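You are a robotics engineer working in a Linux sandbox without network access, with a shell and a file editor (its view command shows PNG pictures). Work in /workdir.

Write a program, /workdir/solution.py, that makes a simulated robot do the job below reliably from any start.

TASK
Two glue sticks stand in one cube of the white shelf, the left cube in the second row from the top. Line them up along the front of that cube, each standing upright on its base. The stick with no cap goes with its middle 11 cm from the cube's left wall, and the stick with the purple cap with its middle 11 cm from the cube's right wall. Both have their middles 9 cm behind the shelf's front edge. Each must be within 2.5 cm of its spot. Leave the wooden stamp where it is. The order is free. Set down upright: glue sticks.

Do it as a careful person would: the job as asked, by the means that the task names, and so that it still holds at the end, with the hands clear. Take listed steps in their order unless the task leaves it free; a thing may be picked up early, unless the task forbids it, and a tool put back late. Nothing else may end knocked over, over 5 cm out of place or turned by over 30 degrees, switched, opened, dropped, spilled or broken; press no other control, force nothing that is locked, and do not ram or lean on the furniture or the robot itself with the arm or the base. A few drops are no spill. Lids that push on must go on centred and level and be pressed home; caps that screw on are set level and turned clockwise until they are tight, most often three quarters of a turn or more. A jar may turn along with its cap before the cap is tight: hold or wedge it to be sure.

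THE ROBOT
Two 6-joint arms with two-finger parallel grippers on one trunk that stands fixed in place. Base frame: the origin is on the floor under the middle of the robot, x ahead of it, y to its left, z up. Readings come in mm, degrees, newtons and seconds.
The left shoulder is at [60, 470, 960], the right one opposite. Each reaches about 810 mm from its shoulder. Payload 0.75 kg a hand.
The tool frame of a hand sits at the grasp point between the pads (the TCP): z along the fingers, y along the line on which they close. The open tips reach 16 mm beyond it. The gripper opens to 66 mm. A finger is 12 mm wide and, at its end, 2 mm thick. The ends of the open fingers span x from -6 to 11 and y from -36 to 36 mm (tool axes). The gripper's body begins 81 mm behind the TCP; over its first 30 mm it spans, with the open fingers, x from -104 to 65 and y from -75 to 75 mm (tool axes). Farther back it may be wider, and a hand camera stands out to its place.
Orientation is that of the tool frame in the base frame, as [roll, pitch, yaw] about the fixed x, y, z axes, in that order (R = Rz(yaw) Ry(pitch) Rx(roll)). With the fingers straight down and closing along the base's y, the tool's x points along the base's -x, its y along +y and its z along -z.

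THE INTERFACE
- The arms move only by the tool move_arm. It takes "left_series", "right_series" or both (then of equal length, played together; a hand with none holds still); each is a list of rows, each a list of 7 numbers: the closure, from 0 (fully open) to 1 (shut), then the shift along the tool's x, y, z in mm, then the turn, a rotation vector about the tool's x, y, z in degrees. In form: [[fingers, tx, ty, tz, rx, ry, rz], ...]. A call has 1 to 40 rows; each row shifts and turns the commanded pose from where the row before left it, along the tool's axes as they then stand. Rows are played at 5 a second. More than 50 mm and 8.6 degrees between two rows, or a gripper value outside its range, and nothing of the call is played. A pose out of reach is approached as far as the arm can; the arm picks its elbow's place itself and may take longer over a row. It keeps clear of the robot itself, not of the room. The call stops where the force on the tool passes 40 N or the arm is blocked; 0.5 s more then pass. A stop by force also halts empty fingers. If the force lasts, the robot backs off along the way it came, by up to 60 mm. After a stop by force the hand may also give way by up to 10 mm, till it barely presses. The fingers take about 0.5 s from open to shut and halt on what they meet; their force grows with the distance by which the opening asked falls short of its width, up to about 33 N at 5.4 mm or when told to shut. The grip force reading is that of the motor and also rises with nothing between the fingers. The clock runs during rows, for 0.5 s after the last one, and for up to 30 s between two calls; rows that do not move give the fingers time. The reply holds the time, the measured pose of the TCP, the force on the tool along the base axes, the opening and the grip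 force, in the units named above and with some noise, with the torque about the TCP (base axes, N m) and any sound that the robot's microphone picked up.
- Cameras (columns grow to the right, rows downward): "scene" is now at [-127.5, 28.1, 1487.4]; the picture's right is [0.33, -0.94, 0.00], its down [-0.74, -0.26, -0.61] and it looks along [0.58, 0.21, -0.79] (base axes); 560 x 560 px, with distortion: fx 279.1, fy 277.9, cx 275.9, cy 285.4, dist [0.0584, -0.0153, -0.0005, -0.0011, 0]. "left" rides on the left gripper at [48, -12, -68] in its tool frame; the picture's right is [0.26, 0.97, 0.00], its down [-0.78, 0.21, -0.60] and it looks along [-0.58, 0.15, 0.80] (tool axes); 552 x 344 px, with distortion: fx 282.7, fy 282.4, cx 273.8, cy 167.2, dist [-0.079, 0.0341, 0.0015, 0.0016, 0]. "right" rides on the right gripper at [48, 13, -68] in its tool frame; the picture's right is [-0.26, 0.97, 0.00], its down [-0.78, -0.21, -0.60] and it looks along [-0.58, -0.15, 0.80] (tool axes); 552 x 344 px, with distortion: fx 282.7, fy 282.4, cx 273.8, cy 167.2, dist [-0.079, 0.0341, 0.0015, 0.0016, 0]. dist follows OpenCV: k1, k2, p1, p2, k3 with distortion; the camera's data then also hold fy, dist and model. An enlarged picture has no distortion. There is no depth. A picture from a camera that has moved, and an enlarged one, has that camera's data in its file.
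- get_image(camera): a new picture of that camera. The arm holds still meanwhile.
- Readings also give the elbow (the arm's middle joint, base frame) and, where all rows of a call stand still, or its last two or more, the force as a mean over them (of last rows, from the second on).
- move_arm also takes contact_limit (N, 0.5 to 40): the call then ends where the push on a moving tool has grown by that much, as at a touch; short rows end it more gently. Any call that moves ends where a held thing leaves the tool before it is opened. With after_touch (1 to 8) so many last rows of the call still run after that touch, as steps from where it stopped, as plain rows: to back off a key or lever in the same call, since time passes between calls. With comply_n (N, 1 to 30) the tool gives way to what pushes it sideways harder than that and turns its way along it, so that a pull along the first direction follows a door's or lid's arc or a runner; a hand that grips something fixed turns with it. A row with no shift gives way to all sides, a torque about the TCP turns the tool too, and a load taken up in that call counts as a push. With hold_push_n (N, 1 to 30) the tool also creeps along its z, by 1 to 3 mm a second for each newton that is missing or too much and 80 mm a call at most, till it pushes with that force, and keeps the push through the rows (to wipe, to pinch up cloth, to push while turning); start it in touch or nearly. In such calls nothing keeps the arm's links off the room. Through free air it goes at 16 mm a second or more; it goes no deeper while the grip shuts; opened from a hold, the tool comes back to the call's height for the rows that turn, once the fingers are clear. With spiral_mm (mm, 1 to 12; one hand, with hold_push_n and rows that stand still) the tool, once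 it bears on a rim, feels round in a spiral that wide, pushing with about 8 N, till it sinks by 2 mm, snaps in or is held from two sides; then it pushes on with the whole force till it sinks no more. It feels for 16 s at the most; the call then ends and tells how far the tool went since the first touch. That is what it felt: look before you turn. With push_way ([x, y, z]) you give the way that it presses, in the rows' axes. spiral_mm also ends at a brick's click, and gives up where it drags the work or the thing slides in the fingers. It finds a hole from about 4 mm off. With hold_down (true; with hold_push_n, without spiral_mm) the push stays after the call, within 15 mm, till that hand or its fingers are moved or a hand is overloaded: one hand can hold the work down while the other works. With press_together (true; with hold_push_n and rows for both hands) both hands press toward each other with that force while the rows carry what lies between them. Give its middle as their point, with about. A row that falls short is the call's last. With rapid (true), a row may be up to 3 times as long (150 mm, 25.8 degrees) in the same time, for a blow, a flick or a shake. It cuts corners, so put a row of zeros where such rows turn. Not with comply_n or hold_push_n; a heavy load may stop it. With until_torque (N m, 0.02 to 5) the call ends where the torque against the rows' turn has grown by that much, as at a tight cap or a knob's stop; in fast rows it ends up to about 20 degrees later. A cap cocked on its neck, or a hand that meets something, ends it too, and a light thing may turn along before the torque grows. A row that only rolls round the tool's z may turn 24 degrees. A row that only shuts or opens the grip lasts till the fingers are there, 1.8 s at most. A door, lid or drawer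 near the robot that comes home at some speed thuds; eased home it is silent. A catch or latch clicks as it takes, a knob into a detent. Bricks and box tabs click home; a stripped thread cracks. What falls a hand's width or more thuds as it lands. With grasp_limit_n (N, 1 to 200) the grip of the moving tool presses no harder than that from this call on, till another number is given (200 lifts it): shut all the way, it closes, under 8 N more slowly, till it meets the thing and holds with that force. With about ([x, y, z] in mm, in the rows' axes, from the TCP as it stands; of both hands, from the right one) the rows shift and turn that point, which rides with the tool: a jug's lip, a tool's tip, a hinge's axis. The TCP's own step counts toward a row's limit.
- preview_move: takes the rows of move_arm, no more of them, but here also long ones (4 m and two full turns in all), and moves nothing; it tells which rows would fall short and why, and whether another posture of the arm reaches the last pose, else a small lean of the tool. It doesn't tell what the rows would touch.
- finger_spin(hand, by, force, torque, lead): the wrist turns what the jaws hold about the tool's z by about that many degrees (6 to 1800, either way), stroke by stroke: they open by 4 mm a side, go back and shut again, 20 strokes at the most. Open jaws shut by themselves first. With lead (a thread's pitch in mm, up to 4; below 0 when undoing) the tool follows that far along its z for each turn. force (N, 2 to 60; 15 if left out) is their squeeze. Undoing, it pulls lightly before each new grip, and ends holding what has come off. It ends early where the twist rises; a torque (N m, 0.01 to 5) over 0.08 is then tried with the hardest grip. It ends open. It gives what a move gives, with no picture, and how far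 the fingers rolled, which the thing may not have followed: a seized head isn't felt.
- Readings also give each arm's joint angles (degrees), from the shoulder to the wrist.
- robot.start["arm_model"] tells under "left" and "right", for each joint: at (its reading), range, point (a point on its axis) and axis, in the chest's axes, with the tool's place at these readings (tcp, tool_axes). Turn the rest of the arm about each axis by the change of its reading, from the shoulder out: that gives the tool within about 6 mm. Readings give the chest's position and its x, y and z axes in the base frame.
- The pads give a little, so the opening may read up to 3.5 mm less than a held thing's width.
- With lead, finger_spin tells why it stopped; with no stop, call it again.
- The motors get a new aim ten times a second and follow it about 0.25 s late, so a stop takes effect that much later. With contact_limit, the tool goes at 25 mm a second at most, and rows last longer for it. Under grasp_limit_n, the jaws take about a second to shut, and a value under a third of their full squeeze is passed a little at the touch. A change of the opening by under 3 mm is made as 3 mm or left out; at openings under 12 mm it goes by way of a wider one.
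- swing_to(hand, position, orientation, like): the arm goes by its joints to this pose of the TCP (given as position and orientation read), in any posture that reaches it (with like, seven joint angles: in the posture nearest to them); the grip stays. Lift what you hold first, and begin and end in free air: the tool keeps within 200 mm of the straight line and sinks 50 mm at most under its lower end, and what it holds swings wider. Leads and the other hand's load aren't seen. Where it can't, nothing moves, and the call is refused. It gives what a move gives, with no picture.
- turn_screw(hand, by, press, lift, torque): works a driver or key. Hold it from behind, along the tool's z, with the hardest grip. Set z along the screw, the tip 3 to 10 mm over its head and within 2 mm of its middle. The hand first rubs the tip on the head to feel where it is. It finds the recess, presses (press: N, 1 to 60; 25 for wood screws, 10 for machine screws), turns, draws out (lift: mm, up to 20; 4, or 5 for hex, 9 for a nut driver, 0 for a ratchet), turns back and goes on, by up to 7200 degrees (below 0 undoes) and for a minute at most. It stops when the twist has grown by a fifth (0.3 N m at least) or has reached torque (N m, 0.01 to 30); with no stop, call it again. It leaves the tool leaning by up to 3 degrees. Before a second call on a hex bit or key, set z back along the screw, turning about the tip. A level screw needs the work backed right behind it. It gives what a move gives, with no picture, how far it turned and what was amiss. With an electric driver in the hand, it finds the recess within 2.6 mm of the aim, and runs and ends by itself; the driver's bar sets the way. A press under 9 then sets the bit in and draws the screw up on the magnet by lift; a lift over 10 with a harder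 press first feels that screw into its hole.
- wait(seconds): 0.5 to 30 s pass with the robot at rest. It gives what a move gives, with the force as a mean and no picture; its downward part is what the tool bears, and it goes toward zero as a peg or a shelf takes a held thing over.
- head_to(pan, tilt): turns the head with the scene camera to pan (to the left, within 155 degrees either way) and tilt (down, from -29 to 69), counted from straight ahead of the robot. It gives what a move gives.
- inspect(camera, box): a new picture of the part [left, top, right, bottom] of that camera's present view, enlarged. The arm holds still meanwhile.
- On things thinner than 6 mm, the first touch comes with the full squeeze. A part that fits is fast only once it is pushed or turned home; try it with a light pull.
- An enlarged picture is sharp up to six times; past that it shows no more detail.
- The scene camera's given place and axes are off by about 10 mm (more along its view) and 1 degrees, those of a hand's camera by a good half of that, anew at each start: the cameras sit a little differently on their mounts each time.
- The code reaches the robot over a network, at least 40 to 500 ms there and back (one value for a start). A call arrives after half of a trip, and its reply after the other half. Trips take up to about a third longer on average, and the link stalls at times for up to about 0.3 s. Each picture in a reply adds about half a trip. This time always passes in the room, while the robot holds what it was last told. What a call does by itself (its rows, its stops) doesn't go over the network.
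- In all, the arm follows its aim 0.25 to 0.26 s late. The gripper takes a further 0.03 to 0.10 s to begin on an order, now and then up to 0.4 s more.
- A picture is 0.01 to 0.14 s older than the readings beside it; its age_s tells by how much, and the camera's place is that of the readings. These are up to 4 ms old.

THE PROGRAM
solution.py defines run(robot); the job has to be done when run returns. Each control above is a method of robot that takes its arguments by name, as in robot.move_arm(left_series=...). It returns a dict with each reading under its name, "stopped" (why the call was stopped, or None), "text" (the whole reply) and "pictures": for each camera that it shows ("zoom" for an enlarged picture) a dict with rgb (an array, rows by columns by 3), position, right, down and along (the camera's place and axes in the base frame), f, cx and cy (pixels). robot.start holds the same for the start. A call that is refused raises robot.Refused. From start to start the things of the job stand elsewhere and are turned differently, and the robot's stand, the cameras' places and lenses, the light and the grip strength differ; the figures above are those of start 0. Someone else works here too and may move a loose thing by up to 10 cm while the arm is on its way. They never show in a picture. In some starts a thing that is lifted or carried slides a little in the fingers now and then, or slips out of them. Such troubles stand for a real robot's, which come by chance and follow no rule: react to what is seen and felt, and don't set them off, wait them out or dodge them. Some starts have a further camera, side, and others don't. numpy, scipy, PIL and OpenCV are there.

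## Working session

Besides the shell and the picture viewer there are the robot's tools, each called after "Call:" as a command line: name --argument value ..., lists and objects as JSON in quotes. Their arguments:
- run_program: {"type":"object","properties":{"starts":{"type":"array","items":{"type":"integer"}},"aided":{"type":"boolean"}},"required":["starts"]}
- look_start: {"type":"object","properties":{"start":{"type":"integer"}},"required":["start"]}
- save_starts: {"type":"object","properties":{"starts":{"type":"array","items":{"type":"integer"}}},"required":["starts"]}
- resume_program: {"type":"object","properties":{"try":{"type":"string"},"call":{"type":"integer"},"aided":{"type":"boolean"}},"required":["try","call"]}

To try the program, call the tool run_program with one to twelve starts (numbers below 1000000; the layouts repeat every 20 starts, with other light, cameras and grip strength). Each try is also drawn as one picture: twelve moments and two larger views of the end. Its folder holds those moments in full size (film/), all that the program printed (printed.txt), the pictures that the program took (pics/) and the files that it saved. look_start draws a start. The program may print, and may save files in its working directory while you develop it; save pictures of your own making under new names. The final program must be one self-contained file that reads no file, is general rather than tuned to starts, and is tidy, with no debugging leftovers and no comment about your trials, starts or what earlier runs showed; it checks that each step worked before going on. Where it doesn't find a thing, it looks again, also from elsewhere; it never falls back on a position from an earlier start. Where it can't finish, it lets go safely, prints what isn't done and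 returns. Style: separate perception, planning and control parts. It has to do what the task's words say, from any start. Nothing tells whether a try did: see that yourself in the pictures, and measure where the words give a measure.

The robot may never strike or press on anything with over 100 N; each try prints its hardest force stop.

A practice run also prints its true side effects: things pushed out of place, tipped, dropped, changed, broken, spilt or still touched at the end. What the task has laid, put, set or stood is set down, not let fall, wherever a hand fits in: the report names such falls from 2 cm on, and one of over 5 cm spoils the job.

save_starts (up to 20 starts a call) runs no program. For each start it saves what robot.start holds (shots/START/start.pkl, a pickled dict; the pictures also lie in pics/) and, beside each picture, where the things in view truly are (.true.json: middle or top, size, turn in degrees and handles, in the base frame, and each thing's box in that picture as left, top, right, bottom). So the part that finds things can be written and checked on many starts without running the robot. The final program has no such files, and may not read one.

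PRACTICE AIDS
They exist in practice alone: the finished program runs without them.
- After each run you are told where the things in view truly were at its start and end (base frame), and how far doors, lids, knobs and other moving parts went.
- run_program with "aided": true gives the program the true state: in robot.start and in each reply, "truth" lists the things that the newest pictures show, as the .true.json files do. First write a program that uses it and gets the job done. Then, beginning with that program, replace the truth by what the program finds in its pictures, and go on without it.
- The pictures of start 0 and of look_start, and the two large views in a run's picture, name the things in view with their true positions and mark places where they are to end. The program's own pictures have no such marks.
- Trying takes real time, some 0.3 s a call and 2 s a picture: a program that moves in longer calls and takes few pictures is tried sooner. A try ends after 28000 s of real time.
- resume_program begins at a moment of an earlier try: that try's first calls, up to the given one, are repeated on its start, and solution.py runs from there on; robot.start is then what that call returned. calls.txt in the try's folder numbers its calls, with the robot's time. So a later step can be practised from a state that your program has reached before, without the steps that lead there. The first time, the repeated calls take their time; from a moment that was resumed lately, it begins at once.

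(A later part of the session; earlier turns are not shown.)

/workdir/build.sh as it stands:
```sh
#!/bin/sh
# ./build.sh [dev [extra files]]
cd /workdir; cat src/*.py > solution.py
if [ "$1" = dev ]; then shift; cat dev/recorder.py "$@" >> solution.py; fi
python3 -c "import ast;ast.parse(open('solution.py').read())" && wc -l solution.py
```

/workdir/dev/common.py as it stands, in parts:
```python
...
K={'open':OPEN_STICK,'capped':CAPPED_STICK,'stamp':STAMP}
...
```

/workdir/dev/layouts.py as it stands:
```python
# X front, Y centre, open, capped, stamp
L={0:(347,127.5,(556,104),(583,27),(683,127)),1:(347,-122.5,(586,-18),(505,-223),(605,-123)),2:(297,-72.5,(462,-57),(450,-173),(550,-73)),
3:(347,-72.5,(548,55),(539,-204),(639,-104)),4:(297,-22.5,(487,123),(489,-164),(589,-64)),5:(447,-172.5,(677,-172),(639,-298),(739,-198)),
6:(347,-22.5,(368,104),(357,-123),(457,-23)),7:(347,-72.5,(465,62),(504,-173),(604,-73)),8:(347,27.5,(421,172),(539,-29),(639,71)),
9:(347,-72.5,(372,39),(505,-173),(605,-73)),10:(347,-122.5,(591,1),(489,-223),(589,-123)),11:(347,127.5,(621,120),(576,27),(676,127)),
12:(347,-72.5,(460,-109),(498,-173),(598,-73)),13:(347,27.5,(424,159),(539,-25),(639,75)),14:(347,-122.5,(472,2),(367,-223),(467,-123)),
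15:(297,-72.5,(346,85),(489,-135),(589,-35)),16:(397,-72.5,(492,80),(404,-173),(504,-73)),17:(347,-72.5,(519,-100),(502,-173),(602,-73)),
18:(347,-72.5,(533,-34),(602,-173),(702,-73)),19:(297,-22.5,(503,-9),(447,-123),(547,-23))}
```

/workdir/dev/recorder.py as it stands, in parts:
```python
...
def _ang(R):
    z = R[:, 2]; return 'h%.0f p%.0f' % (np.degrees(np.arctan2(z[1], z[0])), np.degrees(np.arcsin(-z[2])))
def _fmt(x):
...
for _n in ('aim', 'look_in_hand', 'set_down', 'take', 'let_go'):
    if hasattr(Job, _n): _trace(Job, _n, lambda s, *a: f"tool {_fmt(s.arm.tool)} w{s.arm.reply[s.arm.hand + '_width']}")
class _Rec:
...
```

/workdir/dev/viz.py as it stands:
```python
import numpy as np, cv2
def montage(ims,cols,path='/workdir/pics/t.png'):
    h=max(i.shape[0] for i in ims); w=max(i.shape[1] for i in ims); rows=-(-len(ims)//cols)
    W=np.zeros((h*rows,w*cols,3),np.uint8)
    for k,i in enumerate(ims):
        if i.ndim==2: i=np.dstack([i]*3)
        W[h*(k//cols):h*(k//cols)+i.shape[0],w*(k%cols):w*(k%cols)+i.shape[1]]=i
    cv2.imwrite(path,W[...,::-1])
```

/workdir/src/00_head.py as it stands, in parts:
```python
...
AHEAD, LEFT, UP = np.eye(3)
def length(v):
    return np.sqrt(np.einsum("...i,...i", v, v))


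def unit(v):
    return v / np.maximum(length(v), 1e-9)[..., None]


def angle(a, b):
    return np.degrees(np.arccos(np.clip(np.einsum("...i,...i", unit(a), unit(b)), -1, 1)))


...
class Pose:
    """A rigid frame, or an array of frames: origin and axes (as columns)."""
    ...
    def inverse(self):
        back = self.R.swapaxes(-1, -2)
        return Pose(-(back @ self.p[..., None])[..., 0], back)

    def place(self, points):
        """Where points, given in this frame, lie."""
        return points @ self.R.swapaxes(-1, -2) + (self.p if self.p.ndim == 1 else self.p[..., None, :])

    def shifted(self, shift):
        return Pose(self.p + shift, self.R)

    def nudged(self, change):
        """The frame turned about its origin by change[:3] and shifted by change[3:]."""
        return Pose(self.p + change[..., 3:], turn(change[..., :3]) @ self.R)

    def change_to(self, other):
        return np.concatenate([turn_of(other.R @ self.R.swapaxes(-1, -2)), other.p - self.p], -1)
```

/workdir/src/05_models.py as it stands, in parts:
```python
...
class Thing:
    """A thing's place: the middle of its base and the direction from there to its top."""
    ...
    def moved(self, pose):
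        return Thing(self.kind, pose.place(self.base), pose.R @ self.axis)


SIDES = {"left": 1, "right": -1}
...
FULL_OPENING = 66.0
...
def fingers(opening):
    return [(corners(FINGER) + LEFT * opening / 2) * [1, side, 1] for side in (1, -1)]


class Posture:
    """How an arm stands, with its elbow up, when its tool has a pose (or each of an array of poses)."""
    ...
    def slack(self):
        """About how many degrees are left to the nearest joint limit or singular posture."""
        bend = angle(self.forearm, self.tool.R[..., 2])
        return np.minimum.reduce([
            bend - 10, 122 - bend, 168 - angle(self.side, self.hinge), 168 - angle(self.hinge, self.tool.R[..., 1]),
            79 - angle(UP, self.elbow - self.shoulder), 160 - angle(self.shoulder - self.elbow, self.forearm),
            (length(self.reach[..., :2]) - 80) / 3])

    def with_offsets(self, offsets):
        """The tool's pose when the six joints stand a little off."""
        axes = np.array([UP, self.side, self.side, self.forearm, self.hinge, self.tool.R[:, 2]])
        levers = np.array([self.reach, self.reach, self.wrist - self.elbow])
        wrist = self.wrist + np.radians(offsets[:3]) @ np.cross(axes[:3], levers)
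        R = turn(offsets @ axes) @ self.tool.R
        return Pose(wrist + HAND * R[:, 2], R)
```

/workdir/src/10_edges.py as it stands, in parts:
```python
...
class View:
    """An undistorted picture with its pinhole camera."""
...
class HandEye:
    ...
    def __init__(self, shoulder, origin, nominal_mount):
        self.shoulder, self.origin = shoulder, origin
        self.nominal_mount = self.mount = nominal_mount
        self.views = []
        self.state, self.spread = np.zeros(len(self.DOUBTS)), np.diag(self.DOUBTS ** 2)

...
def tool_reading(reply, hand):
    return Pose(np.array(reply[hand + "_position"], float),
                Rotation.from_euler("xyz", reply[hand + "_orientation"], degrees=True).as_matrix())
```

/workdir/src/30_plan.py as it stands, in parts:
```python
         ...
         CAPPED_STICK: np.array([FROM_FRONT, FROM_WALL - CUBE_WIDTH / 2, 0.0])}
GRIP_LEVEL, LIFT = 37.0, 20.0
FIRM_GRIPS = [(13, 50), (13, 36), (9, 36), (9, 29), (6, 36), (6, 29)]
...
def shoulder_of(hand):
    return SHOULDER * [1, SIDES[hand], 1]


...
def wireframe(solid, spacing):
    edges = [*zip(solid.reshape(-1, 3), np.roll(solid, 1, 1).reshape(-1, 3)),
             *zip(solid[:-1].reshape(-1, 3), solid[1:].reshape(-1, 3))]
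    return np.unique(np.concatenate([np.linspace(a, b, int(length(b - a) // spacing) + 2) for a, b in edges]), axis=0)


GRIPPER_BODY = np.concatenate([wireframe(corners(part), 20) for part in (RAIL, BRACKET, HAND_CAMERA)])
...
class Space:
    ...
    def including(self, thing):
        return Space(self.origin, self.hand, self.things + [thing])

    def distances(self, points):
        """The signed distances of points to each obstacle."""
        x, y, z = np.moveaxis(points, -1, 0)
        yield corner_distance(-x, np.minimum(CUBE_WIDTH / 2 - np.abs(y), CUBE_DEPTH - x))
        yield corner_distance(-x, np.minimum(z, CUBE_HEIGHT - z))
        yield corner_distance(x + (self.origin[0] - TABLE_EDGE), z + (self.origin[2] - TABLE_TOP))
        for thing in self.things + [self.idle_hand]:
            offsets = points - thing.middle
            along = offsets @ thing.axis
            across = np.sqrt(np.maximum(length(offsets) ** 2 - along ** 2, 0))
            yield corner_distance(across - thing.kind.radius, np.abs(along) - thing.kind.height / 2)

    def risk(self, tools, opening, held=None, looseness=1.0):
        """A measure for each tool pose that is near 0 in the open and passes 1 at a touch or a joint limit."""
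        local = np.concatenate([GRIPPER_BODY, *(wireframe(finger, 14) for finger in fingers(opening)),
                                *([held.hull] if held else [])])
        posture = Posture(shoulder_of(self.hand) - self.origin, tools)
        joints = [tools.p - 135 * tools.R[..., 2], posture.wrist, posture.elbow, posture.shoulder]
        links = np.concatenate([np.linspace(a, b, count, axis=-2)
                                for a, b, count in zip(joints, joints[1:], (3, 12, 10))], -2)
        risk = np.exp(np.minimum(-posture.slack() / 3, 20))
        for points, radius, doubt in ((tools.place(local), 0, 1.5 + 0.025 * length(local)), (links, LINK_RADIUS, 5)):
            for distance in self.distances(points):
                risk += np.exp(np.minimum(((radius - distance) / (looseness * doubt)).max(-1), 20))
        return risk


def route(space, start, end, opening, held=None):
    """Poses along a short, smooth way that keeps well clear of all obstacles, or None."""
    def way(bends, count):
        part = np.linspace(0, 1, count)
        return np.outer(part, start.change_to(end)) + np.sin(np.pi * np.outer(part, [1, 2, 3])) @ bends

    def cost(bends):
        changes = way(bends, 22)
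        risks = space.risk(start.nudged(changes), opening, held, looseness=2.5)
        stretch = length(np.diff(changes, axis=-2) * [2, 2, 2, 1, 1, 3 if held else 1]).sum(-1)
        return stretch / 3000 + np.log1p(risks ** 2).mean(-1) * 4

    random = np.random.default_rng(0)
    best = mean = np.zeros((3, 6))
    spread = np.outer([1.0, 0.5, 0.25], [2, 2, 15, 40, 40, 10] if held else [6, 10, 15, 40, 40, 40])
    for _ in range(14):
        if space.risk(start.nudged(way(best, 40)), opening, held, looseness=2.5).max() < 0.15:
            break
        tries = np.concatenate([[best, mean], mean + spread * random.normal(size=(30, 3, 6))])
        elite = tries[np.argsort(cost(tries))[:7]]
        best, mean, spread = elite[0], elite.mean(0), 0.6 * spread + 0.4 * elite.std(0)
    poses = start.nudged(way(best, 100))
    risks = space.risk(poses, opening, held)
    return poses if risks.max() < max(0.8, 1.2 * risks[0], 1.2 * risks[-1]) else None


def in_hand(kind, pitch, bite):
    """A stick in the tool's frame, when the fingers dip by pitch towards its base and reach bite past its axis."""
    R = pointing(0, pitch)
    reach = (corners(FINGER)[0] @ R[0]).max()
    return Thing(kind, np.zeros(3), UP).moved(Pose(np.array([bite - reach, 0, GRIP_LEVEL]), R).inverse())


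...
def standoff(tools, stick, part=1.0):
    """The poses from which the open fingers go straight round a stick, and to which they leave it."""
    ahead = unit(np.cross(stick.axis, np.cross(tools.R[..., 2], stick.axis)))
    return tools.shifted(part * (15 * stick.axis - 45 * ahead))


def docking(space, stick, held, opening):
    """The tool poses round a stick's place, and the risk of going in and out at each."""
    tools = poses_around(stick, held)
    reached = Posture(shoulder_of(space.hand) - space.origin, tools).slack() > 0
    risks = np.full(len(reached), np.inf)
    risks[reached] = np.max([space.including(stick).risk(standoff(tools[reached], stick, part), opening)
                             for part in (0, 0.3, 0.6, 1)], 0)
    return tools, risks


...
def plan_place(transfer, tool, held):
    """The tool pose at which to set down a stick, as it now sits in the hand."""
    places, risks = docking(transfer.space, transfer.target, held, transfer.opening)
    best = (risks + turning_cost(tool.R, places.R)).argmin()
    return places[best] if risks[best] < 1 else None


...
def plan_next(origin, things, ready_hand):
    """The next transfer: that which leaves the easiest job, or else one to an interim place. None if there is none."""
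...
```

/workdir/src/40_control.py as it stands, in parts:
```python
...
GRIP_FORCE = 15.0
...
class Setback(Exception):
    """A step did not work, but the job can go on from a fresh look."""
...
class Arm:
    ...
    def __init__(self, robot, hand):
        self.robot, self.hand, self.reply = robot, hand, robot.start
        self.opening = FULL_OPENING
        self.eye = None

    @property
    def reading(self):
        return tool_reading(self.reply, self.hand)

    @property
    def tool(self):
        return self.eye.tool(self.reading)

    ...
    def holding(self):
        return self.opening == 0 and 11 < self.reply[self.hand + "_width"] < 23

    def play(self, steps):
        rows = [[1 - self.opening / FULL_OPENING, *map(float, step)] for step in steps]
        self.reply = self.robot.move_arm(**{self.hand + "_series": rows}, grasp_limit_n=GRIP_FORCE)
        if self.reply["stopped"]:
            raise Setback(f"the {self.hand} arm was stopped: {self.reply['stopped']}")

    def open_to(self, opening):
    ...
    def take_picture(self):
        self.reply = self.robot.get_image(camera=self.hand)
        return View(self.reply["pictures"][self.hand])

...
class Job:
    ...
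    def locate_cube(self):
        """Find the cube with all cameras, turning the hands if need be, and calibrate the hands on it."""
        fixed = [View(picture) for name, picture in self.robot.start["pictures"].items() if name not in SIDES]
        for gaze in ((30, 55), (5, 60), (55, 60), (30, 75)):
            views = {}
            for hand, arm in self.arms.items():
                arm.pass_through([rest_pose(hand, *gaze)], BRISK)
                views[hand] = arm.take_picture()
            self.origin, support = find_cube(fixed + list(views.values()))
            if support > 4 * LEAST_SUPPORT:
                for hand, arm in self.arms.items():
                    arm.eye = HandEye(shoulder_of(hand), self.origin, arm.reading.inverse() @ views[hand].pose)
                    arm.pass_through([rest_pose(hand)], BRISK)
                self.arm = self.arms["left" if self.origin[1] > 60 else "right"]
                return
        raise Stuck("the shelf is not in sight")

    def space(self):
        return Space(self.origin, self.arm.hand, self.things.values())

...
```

```bash
cd /workdir && wc -l src/* && cat >> dev/common.py <<'E'
def breakdown(space,tools,opening,held=None):
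    if tools.p.ndim==1: tools=tools[None]
    local = np.concatenate([GRIPPER_BODY, *(wireframe(finger, 14) for finger in fingers(opening)),*([held.hull] if held else [])])
    P = Posture(shoulder_of(space.hand) - space.origin, tools)
    joints = [tools.p - 135 * tools.R[..., 2], P.wrist, P.elbow, P.shoulder]
    links = np.concatenate([np.linspace(a, b, count, axis=-2) for a, b, count in zip(joints, joints[1:], (3, 12, 10))], -2)
    names=['wall','floor','table']+[t.kind.name[-8:] for t in space.things]+['idle']; out=[]
    for nm,d,e in zip(names,space.distances(tools.place(local)),space.distances(links)):
        i=np.unravel_index(d.argmin(),d.shape)
        if d.min()<14: out.append(f'{nm}:{d.min():.0f}@{local[i[1]].round().astype(int)}')
        if e.min()<52: out.append(f'{nm}:link{e.min(0).argmin()} {e.min()-38:.0f}')
    i=P.slack().argmin()
    return ' '.join(out)+' slack %.0f bend %.0f q4 %.0f q6 %.0f up %.0f'%(P.slack()[i],angle(P.forearm,tools.R[...,2])[i],angle(P.side,P.hinge)[i],angle(P.hinge,tools.R[...,1])[i],angle(UP,P.elbow-P.shoulder)[i])
E
cat > /tmp/c.py <<'E'
exec(open('/workdir/dev/common.py').read()); exec(open('/workdir/dev/recorder.py').read())
for n in map(int,sys.argv[1:]):
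    X,Y,*ps=L[n]
    origin=np.array([X,Y,743.]); things=[Thing(k,np.array([p[0]-X,p[1]-Y,0.]),UP) for k,p in zip(K.values(),ps)]
    hand='left' if Y>60 else 'right'; t=time.time()
    for k in range(2):
        tr=plan_next(origin,things,hand)
        if not tr: print(n,'none'); break
        hand=tr.space.hand
        pl=plan_place(tr,tr.pick,tr.held); r2=route(tr.space,tr.pick.shifted(20*UP),pl.shifted(20*UP),16,tr.held)
        print(n,hand[0],_fmt(tr.stick),'%.2f'%tr.cost,tr.opening,_ang(tr.pick.R),'->',_ang(pl.R),r2 and '%.2f'%tr.space.risk(r2,16,tr.held).max(),'%.1fs'%(time.time()-t))
        if tr.cost>.15:
          for part in (0,1): print('    ',breakdown(tr.space.including(tr.stick),standoff(tr.pick,tr.stick,part),tr.opening))
        if r2 is None: print('   line',breakdown(tr.space,tr.pick.shifted(20*UP).nudged(np.outer(np.linspace(0,1,30),tr.pick.change_to(pl))),16,tr.held))
        things=tr.space.things+[tr.target]
E
python3 /tmp/c.py 3 4 10 14 15 16 18
```

```text
   90 src/00_head.py
  112 src/05_models.py
  257 src/10_edges.py
  139 src/20_things.py
  241 src/30_plan.py
  282 src/40_control.py
 1121 total
3 r capped[ 192.  -131.5    0. ] 0.15 50 h-40 p31 -> h-20 p31 0.06 3.9s
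3 r open[201.  127.5   0. ] 0.43 36 h40 p45 -> h20 p45 0.16 5.4s
     wall:14@[-22  76 -81] h no cap:9@[  8 -18  16] slack 4 bend 23 q4 16 q6 22 up 75
      slack 5 bend 15 q4 28 q6 34 up 63
4 r open[190.  145.5   0. ] 0.81 36 h40 p31 -> h30 p31 0.37 3.7s
     wall:4@[-2 20 16] h no cap:9@[  8 -18  16] slack 2 bend 16 q4 80 q6 90 up 77
      slack 8 bend 18 q4 107 q6 119 up 66
4 r capped[ 192.  -141.5    0. ] 0.96 36 h-40 p25 -> h-30 p25 0.36 5.1s
     wall:8@[ -2 -20  16] wall:link10 6 floor:7@[ 65 -28 -68] rple cap:8@[ 8 18 16] slack 9 bend 78 q4 67 q6 130 up 70
      slack 10 bend 83 q4 64 q6 130 up 69
10 r capped[ 142.  -100.5    0. ] 0.03 50 h-30 p37 -> h-30 p37 0.00 3.7s
10 r open[244.  123.5   0. ] 0.51 36 h30 p31 -> h0 p31 0.43 5.1s
     wall:11@[-22  76 -81] h no cap:9@[ 8 18 16] slack 3 bend 13 q4 102 q6 110 up 72
      slack 7 bend 17 q4 124 q6 134 up 63
14 r open[125.  124.5   0. ] 0.16 50 h60 p31 -> h20 p31 None 4.6s
     en stamp:11@[ 65 -28 -84] slack 12 bend 22 q4 143 q6 153 up 60
      slack 9 bend 27 q4 147 q6 159 up 53
   line  slack -11 bend 21 q4 178 q6 179 up 54
14 r capped[  20.  -100.5    0. ] 0.02 50 h-10 p45 -> h-10 p45 0.00 5.6s
15 r capped[192.  -62.5   0. ] 0.06 50 h-30 p37 -> h-20 p37 0.07 4.0s
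15 r open[ 49.  157.5   0. ] 0.63 36 h80 p37 -> h20 p37 None 5.4s
     wall:2@[-2 20 16] h no cap:9@[ 8 18 16] slack 10 bend 20 q4 111 q6 127 up 59
      slack 13 bend 23 q4 118 q6 137 up 52
   line wall:2@[19  0 36] slack -9 bend 13 q4 176 q6 177 up 52
16 r open[ 95.  152.5   0. ] 0.41 36 h70 p37 -> h20 p37 None 3.8s
     wall:4@[-2 20 16] h no cap:9@[  8 -18  16] slack 8 bend 20 q4 69 q6 83 up 71
      slack 10 bend 20 q4 88 q6 104 up 62
   line wall:7@[-2 10 16] slack -8 bend 2 q4 142 q6 143 up 61
16 r capped[   7.  -100.5    0. ] 0.02 50 h-10 p45 -> h0 p45 0.00 4.7s
18 r open[186.   38.5   0. ] 0.02 50 h10 p45 -> h10 p45 0.01 3.4s
18 r capped[ 255.  -100.5    0. ] 0.88 36 h-30 p31 -> h0 p31 0.56 4.7s
     wall:link11 3 rple cap:8@[ 8 18 16] slack 5 bend 62 q4 69 q6 113 up 74
      slack 9 bend 66 q4 68 q6 116 up 70
```

```bash
cd /workdir && python3 - <<'E'
s=open('src/05_models.py').read()
a=s.index('        return np.minimum.reduce(['); b=s.index('    def with_offsets')
s=s[:a]+'''        rolls = np.maximum(angle(self.side, self.hinge), angle(self.hinge, self.tool.R[..., 1]))
        upper_arm = self.elbow - self.shoulder
        return np.minimum.reduce([1.5 * (bend - 8), 122 - bend, 0.6 * (170 - rolls), 2 * (81 - angle(UP, upper_arm)),
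                                  170 - angle(-upper_arm, self.forearm), (length(self.reach[..., :2]) - 80) / 3])

'''+s[b:]
s=s.replace('"""About how many degrees are left to the nearest joint limit or singular posture."""','"""What is left to the nearest joint limit or singular posture, in weighted degrees."""')
open('src/05_models.py','w').write(s)
s=open('src/30_plan.py').read()
s=s.replace("GRIP_LEVEL, LIFT = 37.0, 20.0","LIFT = 20.0")
s=s.replace('''    return Thing(kind, np.zeros(3), UP).moved(Pose(np.array([bite - reach, 0, GRIP_LEVEL]), R).inverse())''','''    level = np.interp(pitch, (25, 37), (43, 37))
    return Thing(kind, np.zeros(3), UP).moved(Pose(np.array([bite - reach, 0, level]), R).inverse())''')
s=s.replace('''    best = mean = np.zeros((3, 6))
''','''    dips = np.zeros((6, 3, 6))
    dips[:, 0, :3] = np.outer(np.arange(0, 48, 8), unit(start.R[:, 1] + end.R[:, 1]))
    best = mean = dips[cost(dips).argmin()]
''')
s=s.replace('''        return stretch / 3000 + np.log1p(risks ** 2).mean(-1) * 4''','''        return stretch / 3000 + 4 * np.log1p(risks ** 2).mean(-1) + 5 * space.posture(poses).flips()''')
s=s.replace('''        risks = space.risk(start.nudged(changes), opening, held, looseness=2.5)
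''','''        poses = start.nudged(changes)
        risks = space.risk(poses, opening, held, looseness=2.5)
''')
s=s.replace('''    def distances(self''','''    def posture(self, tools):
        return Posture(shoulder_of(self.hand) - self.origin, tools)

    def distances(self''')
s=s.replace("posture = Posture(shoulder_of(self.hand) - self.origin, tools)","posture = self.posture(tools)")
s=s.replace("Posture(shoulder_of(space.hand) - space.origin, tools).slack()","space.posture(tools).slack()")
open('src/30_plan.py','w').write(s)
s=open('src/05_models.py').read()
s=s.replace('''    def with_offsets''','''    def flips(self):
        """Whether, along a row of poses, the forearm would have to roll through its end stop."""
        roll = angle(self.side, self.hinge) * np.sign(self.hinge[..., 2])
        return np.abs(np.diff(roll)).max(-1) > 150

    def with_offsets''')
open('src/05_models.py','w').write(s)
E
python3 /tmp/c.py 4 14 15 16 18; ./build.sh dev
```

```text
4 r capped[ 192.  -141.5    0. ] 0.58 36 h-40 p25 -> h-30 p25 0.34 4.1s
     wall:8@[ -2 -20  16] wall:link10 6 floor:13@[ 65 -28 -68] rple cap:8@[ 8 18 16] slack 23 bend 79 q4 67 q6 130 up 70
      slack 25 bend 83 q4 63 q6 129 up 69
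4 r open[190.  145.5   0. ] 0.39 36 h40 p31 -> h20 p31 0.20 5.6s
     wall:4@[-2 20 16] h no cap:9@[  8 -18  16] slack 10 bend 16 q4 80 q6 89 up 76
      slack 15 bend 18 q4 106 q6 118 up 66
14 r open[125.  124.5   0. ] 0.11 50 h60 p37 -> h20 p37 0.09 5.0s
14 r capped[  20.  -100.5    0. ] 0.02 50 h-20 p45 -> h-10 p45 0.00 6.0s
15 r capped[192.  -62.5   0. ] 0.04 50 h-40 p37 -> h-40 p37 0.03 4.0s
15 r open[ 49.  157.5   0. ] 0.60 36 h80 p37 -> h20 p37 0.50 5.6s
     wall:2@[-2 20 16] h no cap:9@[ 8 18 16] slack 18 bend 20 q4 111 q6 127 up 59
      slack 20 bend 23 q4 118 q6 137 up 52
16 r open[ 95.  152.5   0. ] 0.29 36 h80 p37 -> h20 p37 0.08 4.2s
     wall:4@[-2 20 16] h no cap:9@[ 8 18 16] slack 13 bend 32 q4 64 q6 84 up 75
     wall:link8 11 slack 31 bend 31 q4 75 q6 98 up 65
16 r capped[   7.  -100.5    0. ] 0.02 50 h-10 p45 -> h0 p45 0.00 5.3s
18 r open[186.   38.5   0. ] 0.01 50 h10 p45 -> h10 p45 0.00 4.1s
18 r capped[ 255.  -100.5    0. ] 0.40 36 h-30 p25 -> h-20 p25 0.19 5.6s
     wall:link11 8 floor:13@[ 65 -28 -68] rple cap:9@[  8 -18  16] slack 11 bend 65 q4 76 q6 117 up 75
      slack 19 bend 69 q4 74 q6 120 up 71
1182 solution.py
```

Call:
run_program --starts '[42]'

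```text
start 42: the program ran to its end; ended at 15 s after 8 calls; force stops 0; side effects: none; picture: runs/007_start42/film.png
truly, at the start (base frame, mm): glue stick middle [462.0, -57.0, 784.0], turned -165.0 degrees; second left craft shelf cube top [489.0, -73.0, 743.0], turned -90.0 degrees; glue stick middle [450.0, -173.0, 784.0], turned -90.0 degrees; tall glass middle [417.0, -8.0, 1170.0], turned -84.0 degrees; glue cap middle [450.0, -173.0, 813.0], turned -90.0 degrees; food box middle [389.0, -428.0, 1126.0], turned -90.0 degrees; lid middle [389.0, -428.0, 1155.0], turned -90.0 degrees; art brush middle [425.0, -28.0, 1222.0], turned -67.0 degrees; glue middle [462.0, -57.0, 811.0], slid to 8.0 (shut 0.0, open 20.0); art brush middle [430.0, 7.0, 1220.0], turned 11.0 degrees; art brush middle [439.0, -3.0, 1222.0], turned 13.0 degrees; glue stick knob middle [450.0, -173.0, 747.0], turned to -0.0 degrees (shut 0.0, open 1800.0); glue stick knob middle [462.0, -57.0, 747.0], turned to 720.0 degrees (shut 0.0, open 1800.0); construction paper middle [404.0, -420.0, 743.0], its own corners [[322.0, -310.0, 743.0], [334.0, -538.0, 743.0], [486.0, -531.0, 743.0], [474.0, -302.0, 743.0]], 100% lying open; ball of yarn middle [545.0, -427.0, 1135.0], turned -89.0 degrees; construction paper middle [411.0, -425.0, 743.0], its own corners [[343.0, -305.0, 743.0], [327.0, -534.0, 743.0], [479.0, -545.0, 743.0], [495.0, -316.0, 743.0]], 100% lying open
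truly, at the end (base frame, mm): glue stick middle [462.0, -57.0, 784.0], turned -165.0 degrees; second left craft shelf cube top [489.0, -73.0, 743.0], turned -90.0 degrees; glue stick middle [450.0, -173.0, 784.0], turned -90.0 degrees; food box middle [389.0, -428.0, 1126.0], turned -90.0 degrees; lid middle [389.0, -428.0, 1155.0], turned -90.0 degrees; glue cap middle [450.0, -173.0, 813.0], turned -90.0 degrees; construction paper middle [404.0, -420.0, 743.0], its own corners [[322.0, -310.0, 743.0], [334.0, -538.0, 743.0], [486.0, -531.0, 743.0], [474.0, -302.0, 743.0]], 100% lying open; construction paper middle [411.0, -425.0, 743.0], its own corners [[343.0, -305.0, 743.0], [327.0, -534.0, 743.0], [479.0, -545.0, 743.0], [495.0, -316.0, 743.0]], 100% lying open; construction paper middle [418.0, -430.0, 744.0], its own corners [[340.0, -317.0, 744.0], [344.0, -546.0, 744.0], [496.0, -543.0, 744.0], [492.0, -314.0, 744.0]], 100% lying open; glue stick knob middle [450.0, -173.0, 747.0], turned to -0.0 degrees (shut 0.0, open 1800.0); construction paper middle [425.0, -435.0, 744.0], its own corners [[364.0, -312.0, 744.0], [335.0, -540.0, 744.0], [486.0, -558.0, 744.0], [514.0, -330.0, 744.0]], 100% lying open; tall glass middle [417.0, -8.0, 1170.0], turned -84.0 degrees; glue middle [462.0, -57.0, 811.0], slid to 8.0 (shut 0.0, open 20.0); art brush middle [425.0, -28.0, 1222.0], turned -67.0 degrees; ball of yarn middle [545.0, -427.0, 1135.0], turned -89.0 degrees
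truly, parts that move: glue slides from 0 (shut) to 20 (open) mm: 8 at the start, 8 to 8 on the way, 8 at the end; glue stick knob turns from 0 (shut) to 1800 (open) degrees: -0 at the start, -0 to -0 on the way, -0 at the end; glue stick knob turns from 0 (shut) to 1800 (open) degrees: 720 at the start, 720 to 720 on the way, 720 at the end; glue stick knob turns from 0 (shut) to 1800 (open) degrees: -0 at the start, -0 to -0 on the way, -0 at the end
78, in run
    try: _run(_Rec(robot))
         ~~~~^^^^^^^^^^^^^
  File "solution.py", line 1124, in run
    job.do()
    ~~~~~~^^
  File "solution.py", line 964, in do
    self.locate_cube()
    ~~~~~~~~~~~~~~~~^^
  File "solution.py", line 1006, in locate_cube
    arm.eye = HandEye(shoulder_of(hand), self.origin, arm.reading.inverse() @ views[hand].pose)
                                                      ^^^^^^^^^^^
  File "solution.py", line 878, in reading
    return tool_reading(self.reply, self.hand)
  File "solution.py", line 461, in tool_reading
    return Pose(np.array(reply[hand + "_position"], float),
                         ~~~~~^^^^^^^^^^^^^^^^^^^^
KeyError: 'left_position'

calls 8 cpu 13
```

```bash
cd /workdir && cat runs/007_start42/log.txt; python3 - <<'E'
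import pickle
d=pickle.load(open('runs/007_start42/rec.pkl','rb'))
for n,k,r in d['calls'][-3:]:
    print(n,{a:b for a,b in r.items() if a not in('pictures','text')} if n=='get_image' else '',r['text'][:900])
    for p in r['pictures'].values(): print({a:b for a,b in p.items() if a!='rgb'})
E
```

```text
#8 find_cube [297.1 -78.2 743. ] 326.9  (12.1s)
get_image {'stopped': None, 'taken': ''} taken
{'position': array([  65.5,  298.2, 1018. ]), 'right': array([ 0.3031,  0.9419, -0.1449]), 'down': array([0.3471, 0.0325, 0.9373]), 'along': array([ 0.8874, -0.3343, -0.3171]), 'f': 282.7, 'cx': 273.8, 'cy': 167.2, 'fy': 282.4, 'dist': array([-0.079 ,  0.0341,  0.0015,  0.0016,  0.    ]), 'model': 'radial', 'age_s': 0.014}
move_arm  clock: 14.5
left_position: [140.0, 271.1, 989.1]
left_orientation: [179.7, 35.5, 149.8]
left_ft_force: [-1.7, -11.2, 4.3]
left_wrist_torque: [0.35, 0.02, 0.23]
left_width: 66.0
left_gripper_force: 0.1
left_joint angles: [98.3, -40.0, 0.0, 144.7, -36.4, 65.7, 80.8]
left_elbow: [81.1, 614.9, 1228.0]
right_position: [140.8, -270.0, 990.7]
right_orientation: [179.9, 35.5, -149.8]
right_ft_force: [-4.3, 9.8, 4.8]
right_wrist_torque: [-0.28, -0.2, -0.24]
right_width: 66.0
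right_gripper_force: 0.1
right_joint angles: [97.8, -40.1, 0.0, 144.5, -36.2, 65.3, 80.1]
right_elbow: [80.1, -616.0, 1228.0]
right joints allow a turn about the tool's z of: [90.0, -250.0]
chest position: [-0.2, 0.2, 960.0]
chest axes: [[1.0, 0.0, 0.0], [0.0, 1.0, 0.0], [0.0, 0.0, 1.0]]
get_image {'stopped': None, 'taken': ''} taken
{'position': array([  67.6, -298.4, 1018.8]), 'right': array([-0.3072,  0.9399,  0.1495]), 'down': array([ 0.3493, -0.0348,  0.9364]), 'along': array([ 0.8852,  0.3398, -0.3176]), 'f': 282.7, 'cx': 273.8, 'cy': 167.2, 'fy': 282.4, 'dist': array([-0.079 ,  0.0341,  0.0015,  0.0016,  0.    ]), 'model': 'radial', 'age_s': 0.025}
```

```bash
cd /workdir && python3 - <<'E'
exec(open('/workdir/dev/common.py').read())
for n in range(20):
    s=pickle.load(open(f'shots/{n}/start.pkl','rb'))
    print(n,list(s['pictures']),[(tool_reading(s,h).inverse()@View(s['pictures'][h]).pose).p for h in SIDES],[round(s['pictures'][h]['f']) for h in SIDES],s['pictures']['left']['rgb'].shape) if n%3==0 or len(set(SIDES)&set(s['pictures']))<2 else 0
s=open('src/40_control.py').read()
s=s.replace('''        self.robot, self.hand, self.reply = robot, hand, robot.start
        self.opening = FULL_OPENING
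        self.eye = None

    @property
    def reading(self):
        return tool_reading(self.reply, self.hand)
''','''        self.robot, self.hand = robot, hand
        self.reading = tool_reading(robot.start, hand)
        self.nominal_mount = self.reading.inverse() @ View(robot.start["pictures"][hand]).pose
        self.opening = self.width = FULL_OPENING
        self.eye = None
''')
s=s.replace('''self.reply[self.hand + "_width"]''','self.width')
s=s.replace('''        self.reply = self.robot.move_arm(**{self.hand + "_series": rows}, grasp_limit_n=GRIP_FORCE)
        if self.reply["stopped"]:
            raise Setback(f"the {self.hand} arm was stopped: {self.reply['stopped']}")''','''        reply = self.robot.move_arm(**{self.hand + "_series": rows}, grasp_limit_n=GRIP_FORCE)
        self.reading, self.width = tool_reading(reply, self.hand), reply[self.hand + "_width"]
        if reply["stopped"]:
            raise Setback(f"the {self.hand} arm was stopped: {reply['stopped']}")''')
s=s.replace('''        self.reply = self.robot.get_image(camera=self.hand)
        return View(self.reply["pictures"][self.hand])''','''        view = View(self.robot.get_image(camera=self.hand)["pictures"][self.hand])
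        self.reading = view.pose @ self.nominal_mount.inverse()
        return view''')
s=s.replace('''            views = {}
''','''            views = []
''').replace("views[hand] = arm.take_picture()","views.append(arm.take_picture())").replace("fixed + list(views.values())","fixed + views").replace("arm.reading.inverse() @ views[hand].pose","arm.nominal_mount")
open('src/40_control.py','w').write(s)
s=open('dev/recorder.py').read().replace("s.arm.reply[s.arm.hand + '_width']","s.arm.width"); open('dev/recorder.py','w').write(s)
E
./build.sh dev
```

```text
0 ['scene', 'right', 'left'] [array([ 46.5, -12.2, -68.8]), array([ 48.1,  13.1, -68.4])] [283, 283] (344, 552, 3)
3 ['scene', 'right', 'left', 'side'] [array([ 47., -12., -69.]), array([ 48.1,  12.3, -68.2])] [283, 283] (344, 552, 3)
6 ['scene', 'right', 'left', 'side'] [array([ 47.4, -13.2, -69. ]), array([ 47.5,  12.8, -68.8])] [283, 283] (344, 552, 3)
9 ['scene', 'right', 'left'] [array([ 48.6, -13.3, -69.4]), array([ 46.7,  12.6, -68.7])] [283, 283] (344, 552, 3)
12 ['scene', 'right', 'left'] [array([ 46.8, -13.2, -68.7]), array([ 47.7,  13. , -68.8])] [283, 283] (344, 552, 3)
15 ['scene', 'right', 'left', 'side'] [array([ 47.2, -11.8, -68.9]), array([ 48.3,  12.4, -68.3])] [283, 283] (344, 552, 3)
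18 ['scene', 'right', 'left', 'side'] [array([ 47.5, -13.3, -68.7]), array([ 46.9,  13. , -68.5])] [283, 283] (344, 552, 3)
1182 solution.py
```

Call:
run_program --starts '[42]'

```text
start 42: the program ran to its end; ended at 129 s after 87 calls; force stops 0; side effects: none; picture: runs/008_start42/film.png
truly, at the start (base frame, mm): glue stick middle [462.0, -57.0, 784.0], turned -165.0 degrees; second left craft shelf cube top [489.0, -73.0, 743.0], turned -90.0 degrees; glue stick middle [450.0, -173.0, 784.0], turned -90.0 degrees; tall glass middle [417.0, -8.0, 1170.0], turned -84.0 degrees; glue cap middle [450.0, -173.0, 813.0], turned -90.0 degrees; food box middle [389.0, -428.0, 1126.0], turned -90.0 degrees; lid middle [389.0, -428.0, 1155.0], turned -90.0 degrees; art brush middle [425.0, -28.0, 1222.0], turned -67.0 degrees; glue middle [462.0, -57.0, 811.0], slid to 8.0 (shut 0.0, open 20.0); art brush middle [430.0, 7.0, 1220.0], turned 11.0 degrees; art brush middle [439.0, -3.0, 1222.0], turned 13.0 degrees; glue stick knob middle [450.0, -173.0, 747.0], turned to -0.0 degrees (shut 0.0, open 1800.0); glue stick knob middle [462.0, -57.0, 747.0], turned to 720.0 degrees (shut 0.0, open 1800.0); construction paper middle [404.0, -420.0, 743.0], its own corners [[322.0, -310.0, 743.0], [334.0, -538.0, 743.0], [486.0, -531.0, 743.0], [474.0, -302.0, 743.0]], 100% lying open; ball of yarn middle [545.0, -427.0, 1135.0], turned -89.0 degrees; construction paper middle [411.0, -425.0, 743.0], its own corners [[343.0, -305.0, 743.0], [327.0, -534.0, 743.0], [479.0, -545.0, 743.0], [495.0, -316.0, 743.0]], 100% lying open
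truly, at the end (base frame, mm): glue stick middle [391.0, -12.0, 784.0], turned -155.0 degrees; second left craft shelf cube top [489.0, -73.0, 743.0], turned -90.0 degrees; glue stick middle [391.0, -130.0, 784.0], turned -79.0 degrees; food box middle [389.0, -428.0, 1126.0], turned -90.0 degrees; lid middle [389.0, -428.0, 1155.0], turned -90.0 degrees; glue cap middle [391.0, -130.0, 813.0], turned -79.0 degrees; glue stick knob middle [391.0, -130.0, 747.0], turned to -0.0 degrees (shut 0.0, open 1800.0); construction paper middle [404.0, -420.0, 743.0], its own corners [[322.0, -310.0, 743.0], [334.0, -538.0, 743.0], [486.0, -531.0, 743.0], [474.0, -302.0, 743.0]], 100% lying open; construction paper middle [411.0, -425.0, 743.0], its own corners [[343.0, -305.0, 743.0], [327.0, -534.0, 743.0], [479.0, -545.0, 743.0], [495.0, -316.0, 743.0]], 100% lying open; construction paper middle [418.0, -430.0, 744.0], its own corners [[340.0, -317.0, 744.0], [344.0, -546.0, 744.0], [496.0, -543.0, 744.0], [492.0, -314.0, 744.0]], 100% lying open; glue middle [391.0, -12.0, 811.0], slid to 8.0 (shut 0.0, open 20.0); construction paper middle [425.0, -435.0, 744.0], its own corners [[364.0, -312.0, 744.0], [335.0, -540.0, 744.0], [486.0, -558.0, 744.0], [514.0, -330.0, 744.0]], 100% lying open; tall glass middle [417.0, -8.0, 1170.0], turned -84.0 degrees; glue stick knob middle [391.0, -12.0, 747.0], turned to 720.0 degrees (shut 0.0, open 1800.0); art brush middle [425.0, -28.0, 1222.0], turned -67.0 degrees; ball of yarn middle [545.0, -427.0, 1135.0], turned -89.0 degrees
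truly, parts that move: glue slides from 0 (shut) to 20 (open) mm: 8 at the start, 8 to 8 on the way, 8 at the end; glue stick knob turns from 0 (shut) to 1800 (open) degrees: -0 at the start, -0 to -0 on the way, -0 at the end; glue stick knob turns from 0 (shut) to 1800 (open) degrees: 720 at the start, 720 to 720 on the way, 720 at the end; glue stick knob turns from 0 (shut) to 1800 (open) degrees: -0 at the start, -0 to -0 on the way, -0 at the end; glue stick knob turns from 0 (shut) to 1800 (open) degrees: 720 at the start, 720 to 720 on the way, 720 at the end; glue stick knob turns from 0 (shut) to 1800 (open) degrees: 720 at the start, 720 to 720 on the way, 720 at the end; glue stick knob turns from 0 (shut) to 1800 (open) degrees: 720 at the start, 720 to 720 on the way, 720 at the end; glue stick knob turns from 0 (shut) to 1800 (open) degrees: 720 at the start, 720 to 720 on the way, 720 at the end
Both glue sticks stand on their spots.
calls 87 cpu 21
```

```bash
cd /workdir
cut -c1-200 runs/008_start42/log.txt | head -32
```

```text
#8 find_cube [297.  -78.1 743. ] 322.2  (12.2s)
#10 route path mid [-153.4 -131.6  230.4]h25 p59  (0.0s)
#14 learn 58.4 [-0.3  0.1  0.1 -0.9  1.8  1.8  0.2 -0.   0.1 -0.4  1.1 -1.7  0.3] m[-6.9 -6.1  7.9] (0.2s)
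#14 find_things capped[ 155.8 -100.5    0. ] open[167.1  15.9  -0. ] stamp[254.3   1.1   0. ]  (0.2s)
#14 route path mid [-137.4  -12.2  217.8]h4 p62  (0.0s)
#18 learn 55.8 [-0.1  0.2  0.1 -1.2  2.   2.7  0.1  0.1  0.1  0.   0.7 -1.5 -0.1] m[-6.9 -6.1  7.9] (0.2s)
#18 find_things capped[ 156.2 -103.2    0. ] open[168.8  14.4   0. ]  (0.3s)
#18 plan_next right open[168.8  14.4   0. ]->open[90.  58.8  0. ] cost 0.02 open 50 pick [168.3  14.4  37. ]h0 p37 held open[29.3  0.  22.7]ax[-80.   0. -60.]  (3.4s)
#19 route path mid [ 19.1  33.  113.6]h-3 p41  (0.1s)
#23 settle  err [-0.1 -0.3  0.3  0.5 -0.4 -0.7] (0.0s)
#24 aim [162.8  15.8  37.6]h0 p37 tool [124.3  14.1  51. ]h0 p37 w51.0 (0.1s)
#26 settle  err [-0.5  0.1  0.3 -0.4  1.2 -0.1] (0.0s)
#27 settle  err [-0.  -0.1 -0.4 -0.6  0.   0.1] (0.0s)
#28 settle  err [ 0.2  0.2 -0.2  1.2  0.2  1.3] (0.0s)
#29 settle  err [ 0.1  0.1  0.2 -0.1 -0.6 -0.5] (0.0s)
#32 settle  err [-0.1  0.3  0.   0.3 -0.5 -0.5] (0.0s)
#32 take  tool [163.8  16.4  56.7]h0 p37 w17.3 (0.0s)
#33 look_in_hand open[30.2 -0.3 20.6]ax[-80.   0. -60.] tool [165.4  17.   57.2]h0 p37 w17.3 (0.1s)
#33 plan_place [91.6 59.4 36.5]h10 p37  (0.0s)
#33 route path mid [128.2  38.4  56.9]h5 p37  (0.0s)
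#36 look_in_hand open[30.2 -0.3 20.7]ax[-80.   0. -60.] tool [93.8 59.4 58.8]h10 p37 w17.3 (0.1s)
#39 settle  err [ 0.1  0.1 -0.  -1.1 -1.1 -2.2] (0.0s)
#43 set_down  tool [92.5 61.2 37.3]h10 p37 w17.3 (0.0s)
#46 settle  err [ 0.1 -0.2 -0.1 -0.6 -1.   1.8] (0.0s)
#46 let_go  tool [47.6 52.1 53.9]h10 p37 w50.7 (0.0s)
#46 route path mid [-68.5 -35.4 139.1]h21 p49  (0.1s)
#51 learn 37.8 [-0.1  0.2  0.1 -1.2  2.   2.7  0.1  0.1  0.1  0.   0.8 -1.1 -0. ] m[-6.9 -6.1  7.9] (0.2s)
#51 find_things capped[ 155.2 -100.4   -0. ] open[95.5 62.2 -0. ] stamp[253.7   0.9   0. ]  (0.3s)
#51 plan_next right capped[ 155.2 -100.4   -0. ]->capped[ 90.  -58.8   0. ] cost 0.04 open 50 pick [ 154.8 -100.2   37. ]h-30 p37 held capped[29.3  0.  22.7]ax[-80.   0. -60.]  (0.8s)
#52 route path mid [ -2.7 -59.1 100.3]h-15 p51  (0.6s)
#55 settle  err [-0.1  0.5  0.1  1.7 -0.3 -2.3] (0.0s)
#56 aim [ 151.  -100.5   38.2]h-30 p37 tool [118.4 -77.9  49.8]h-30 p37 w51.0 (0.2s)
```

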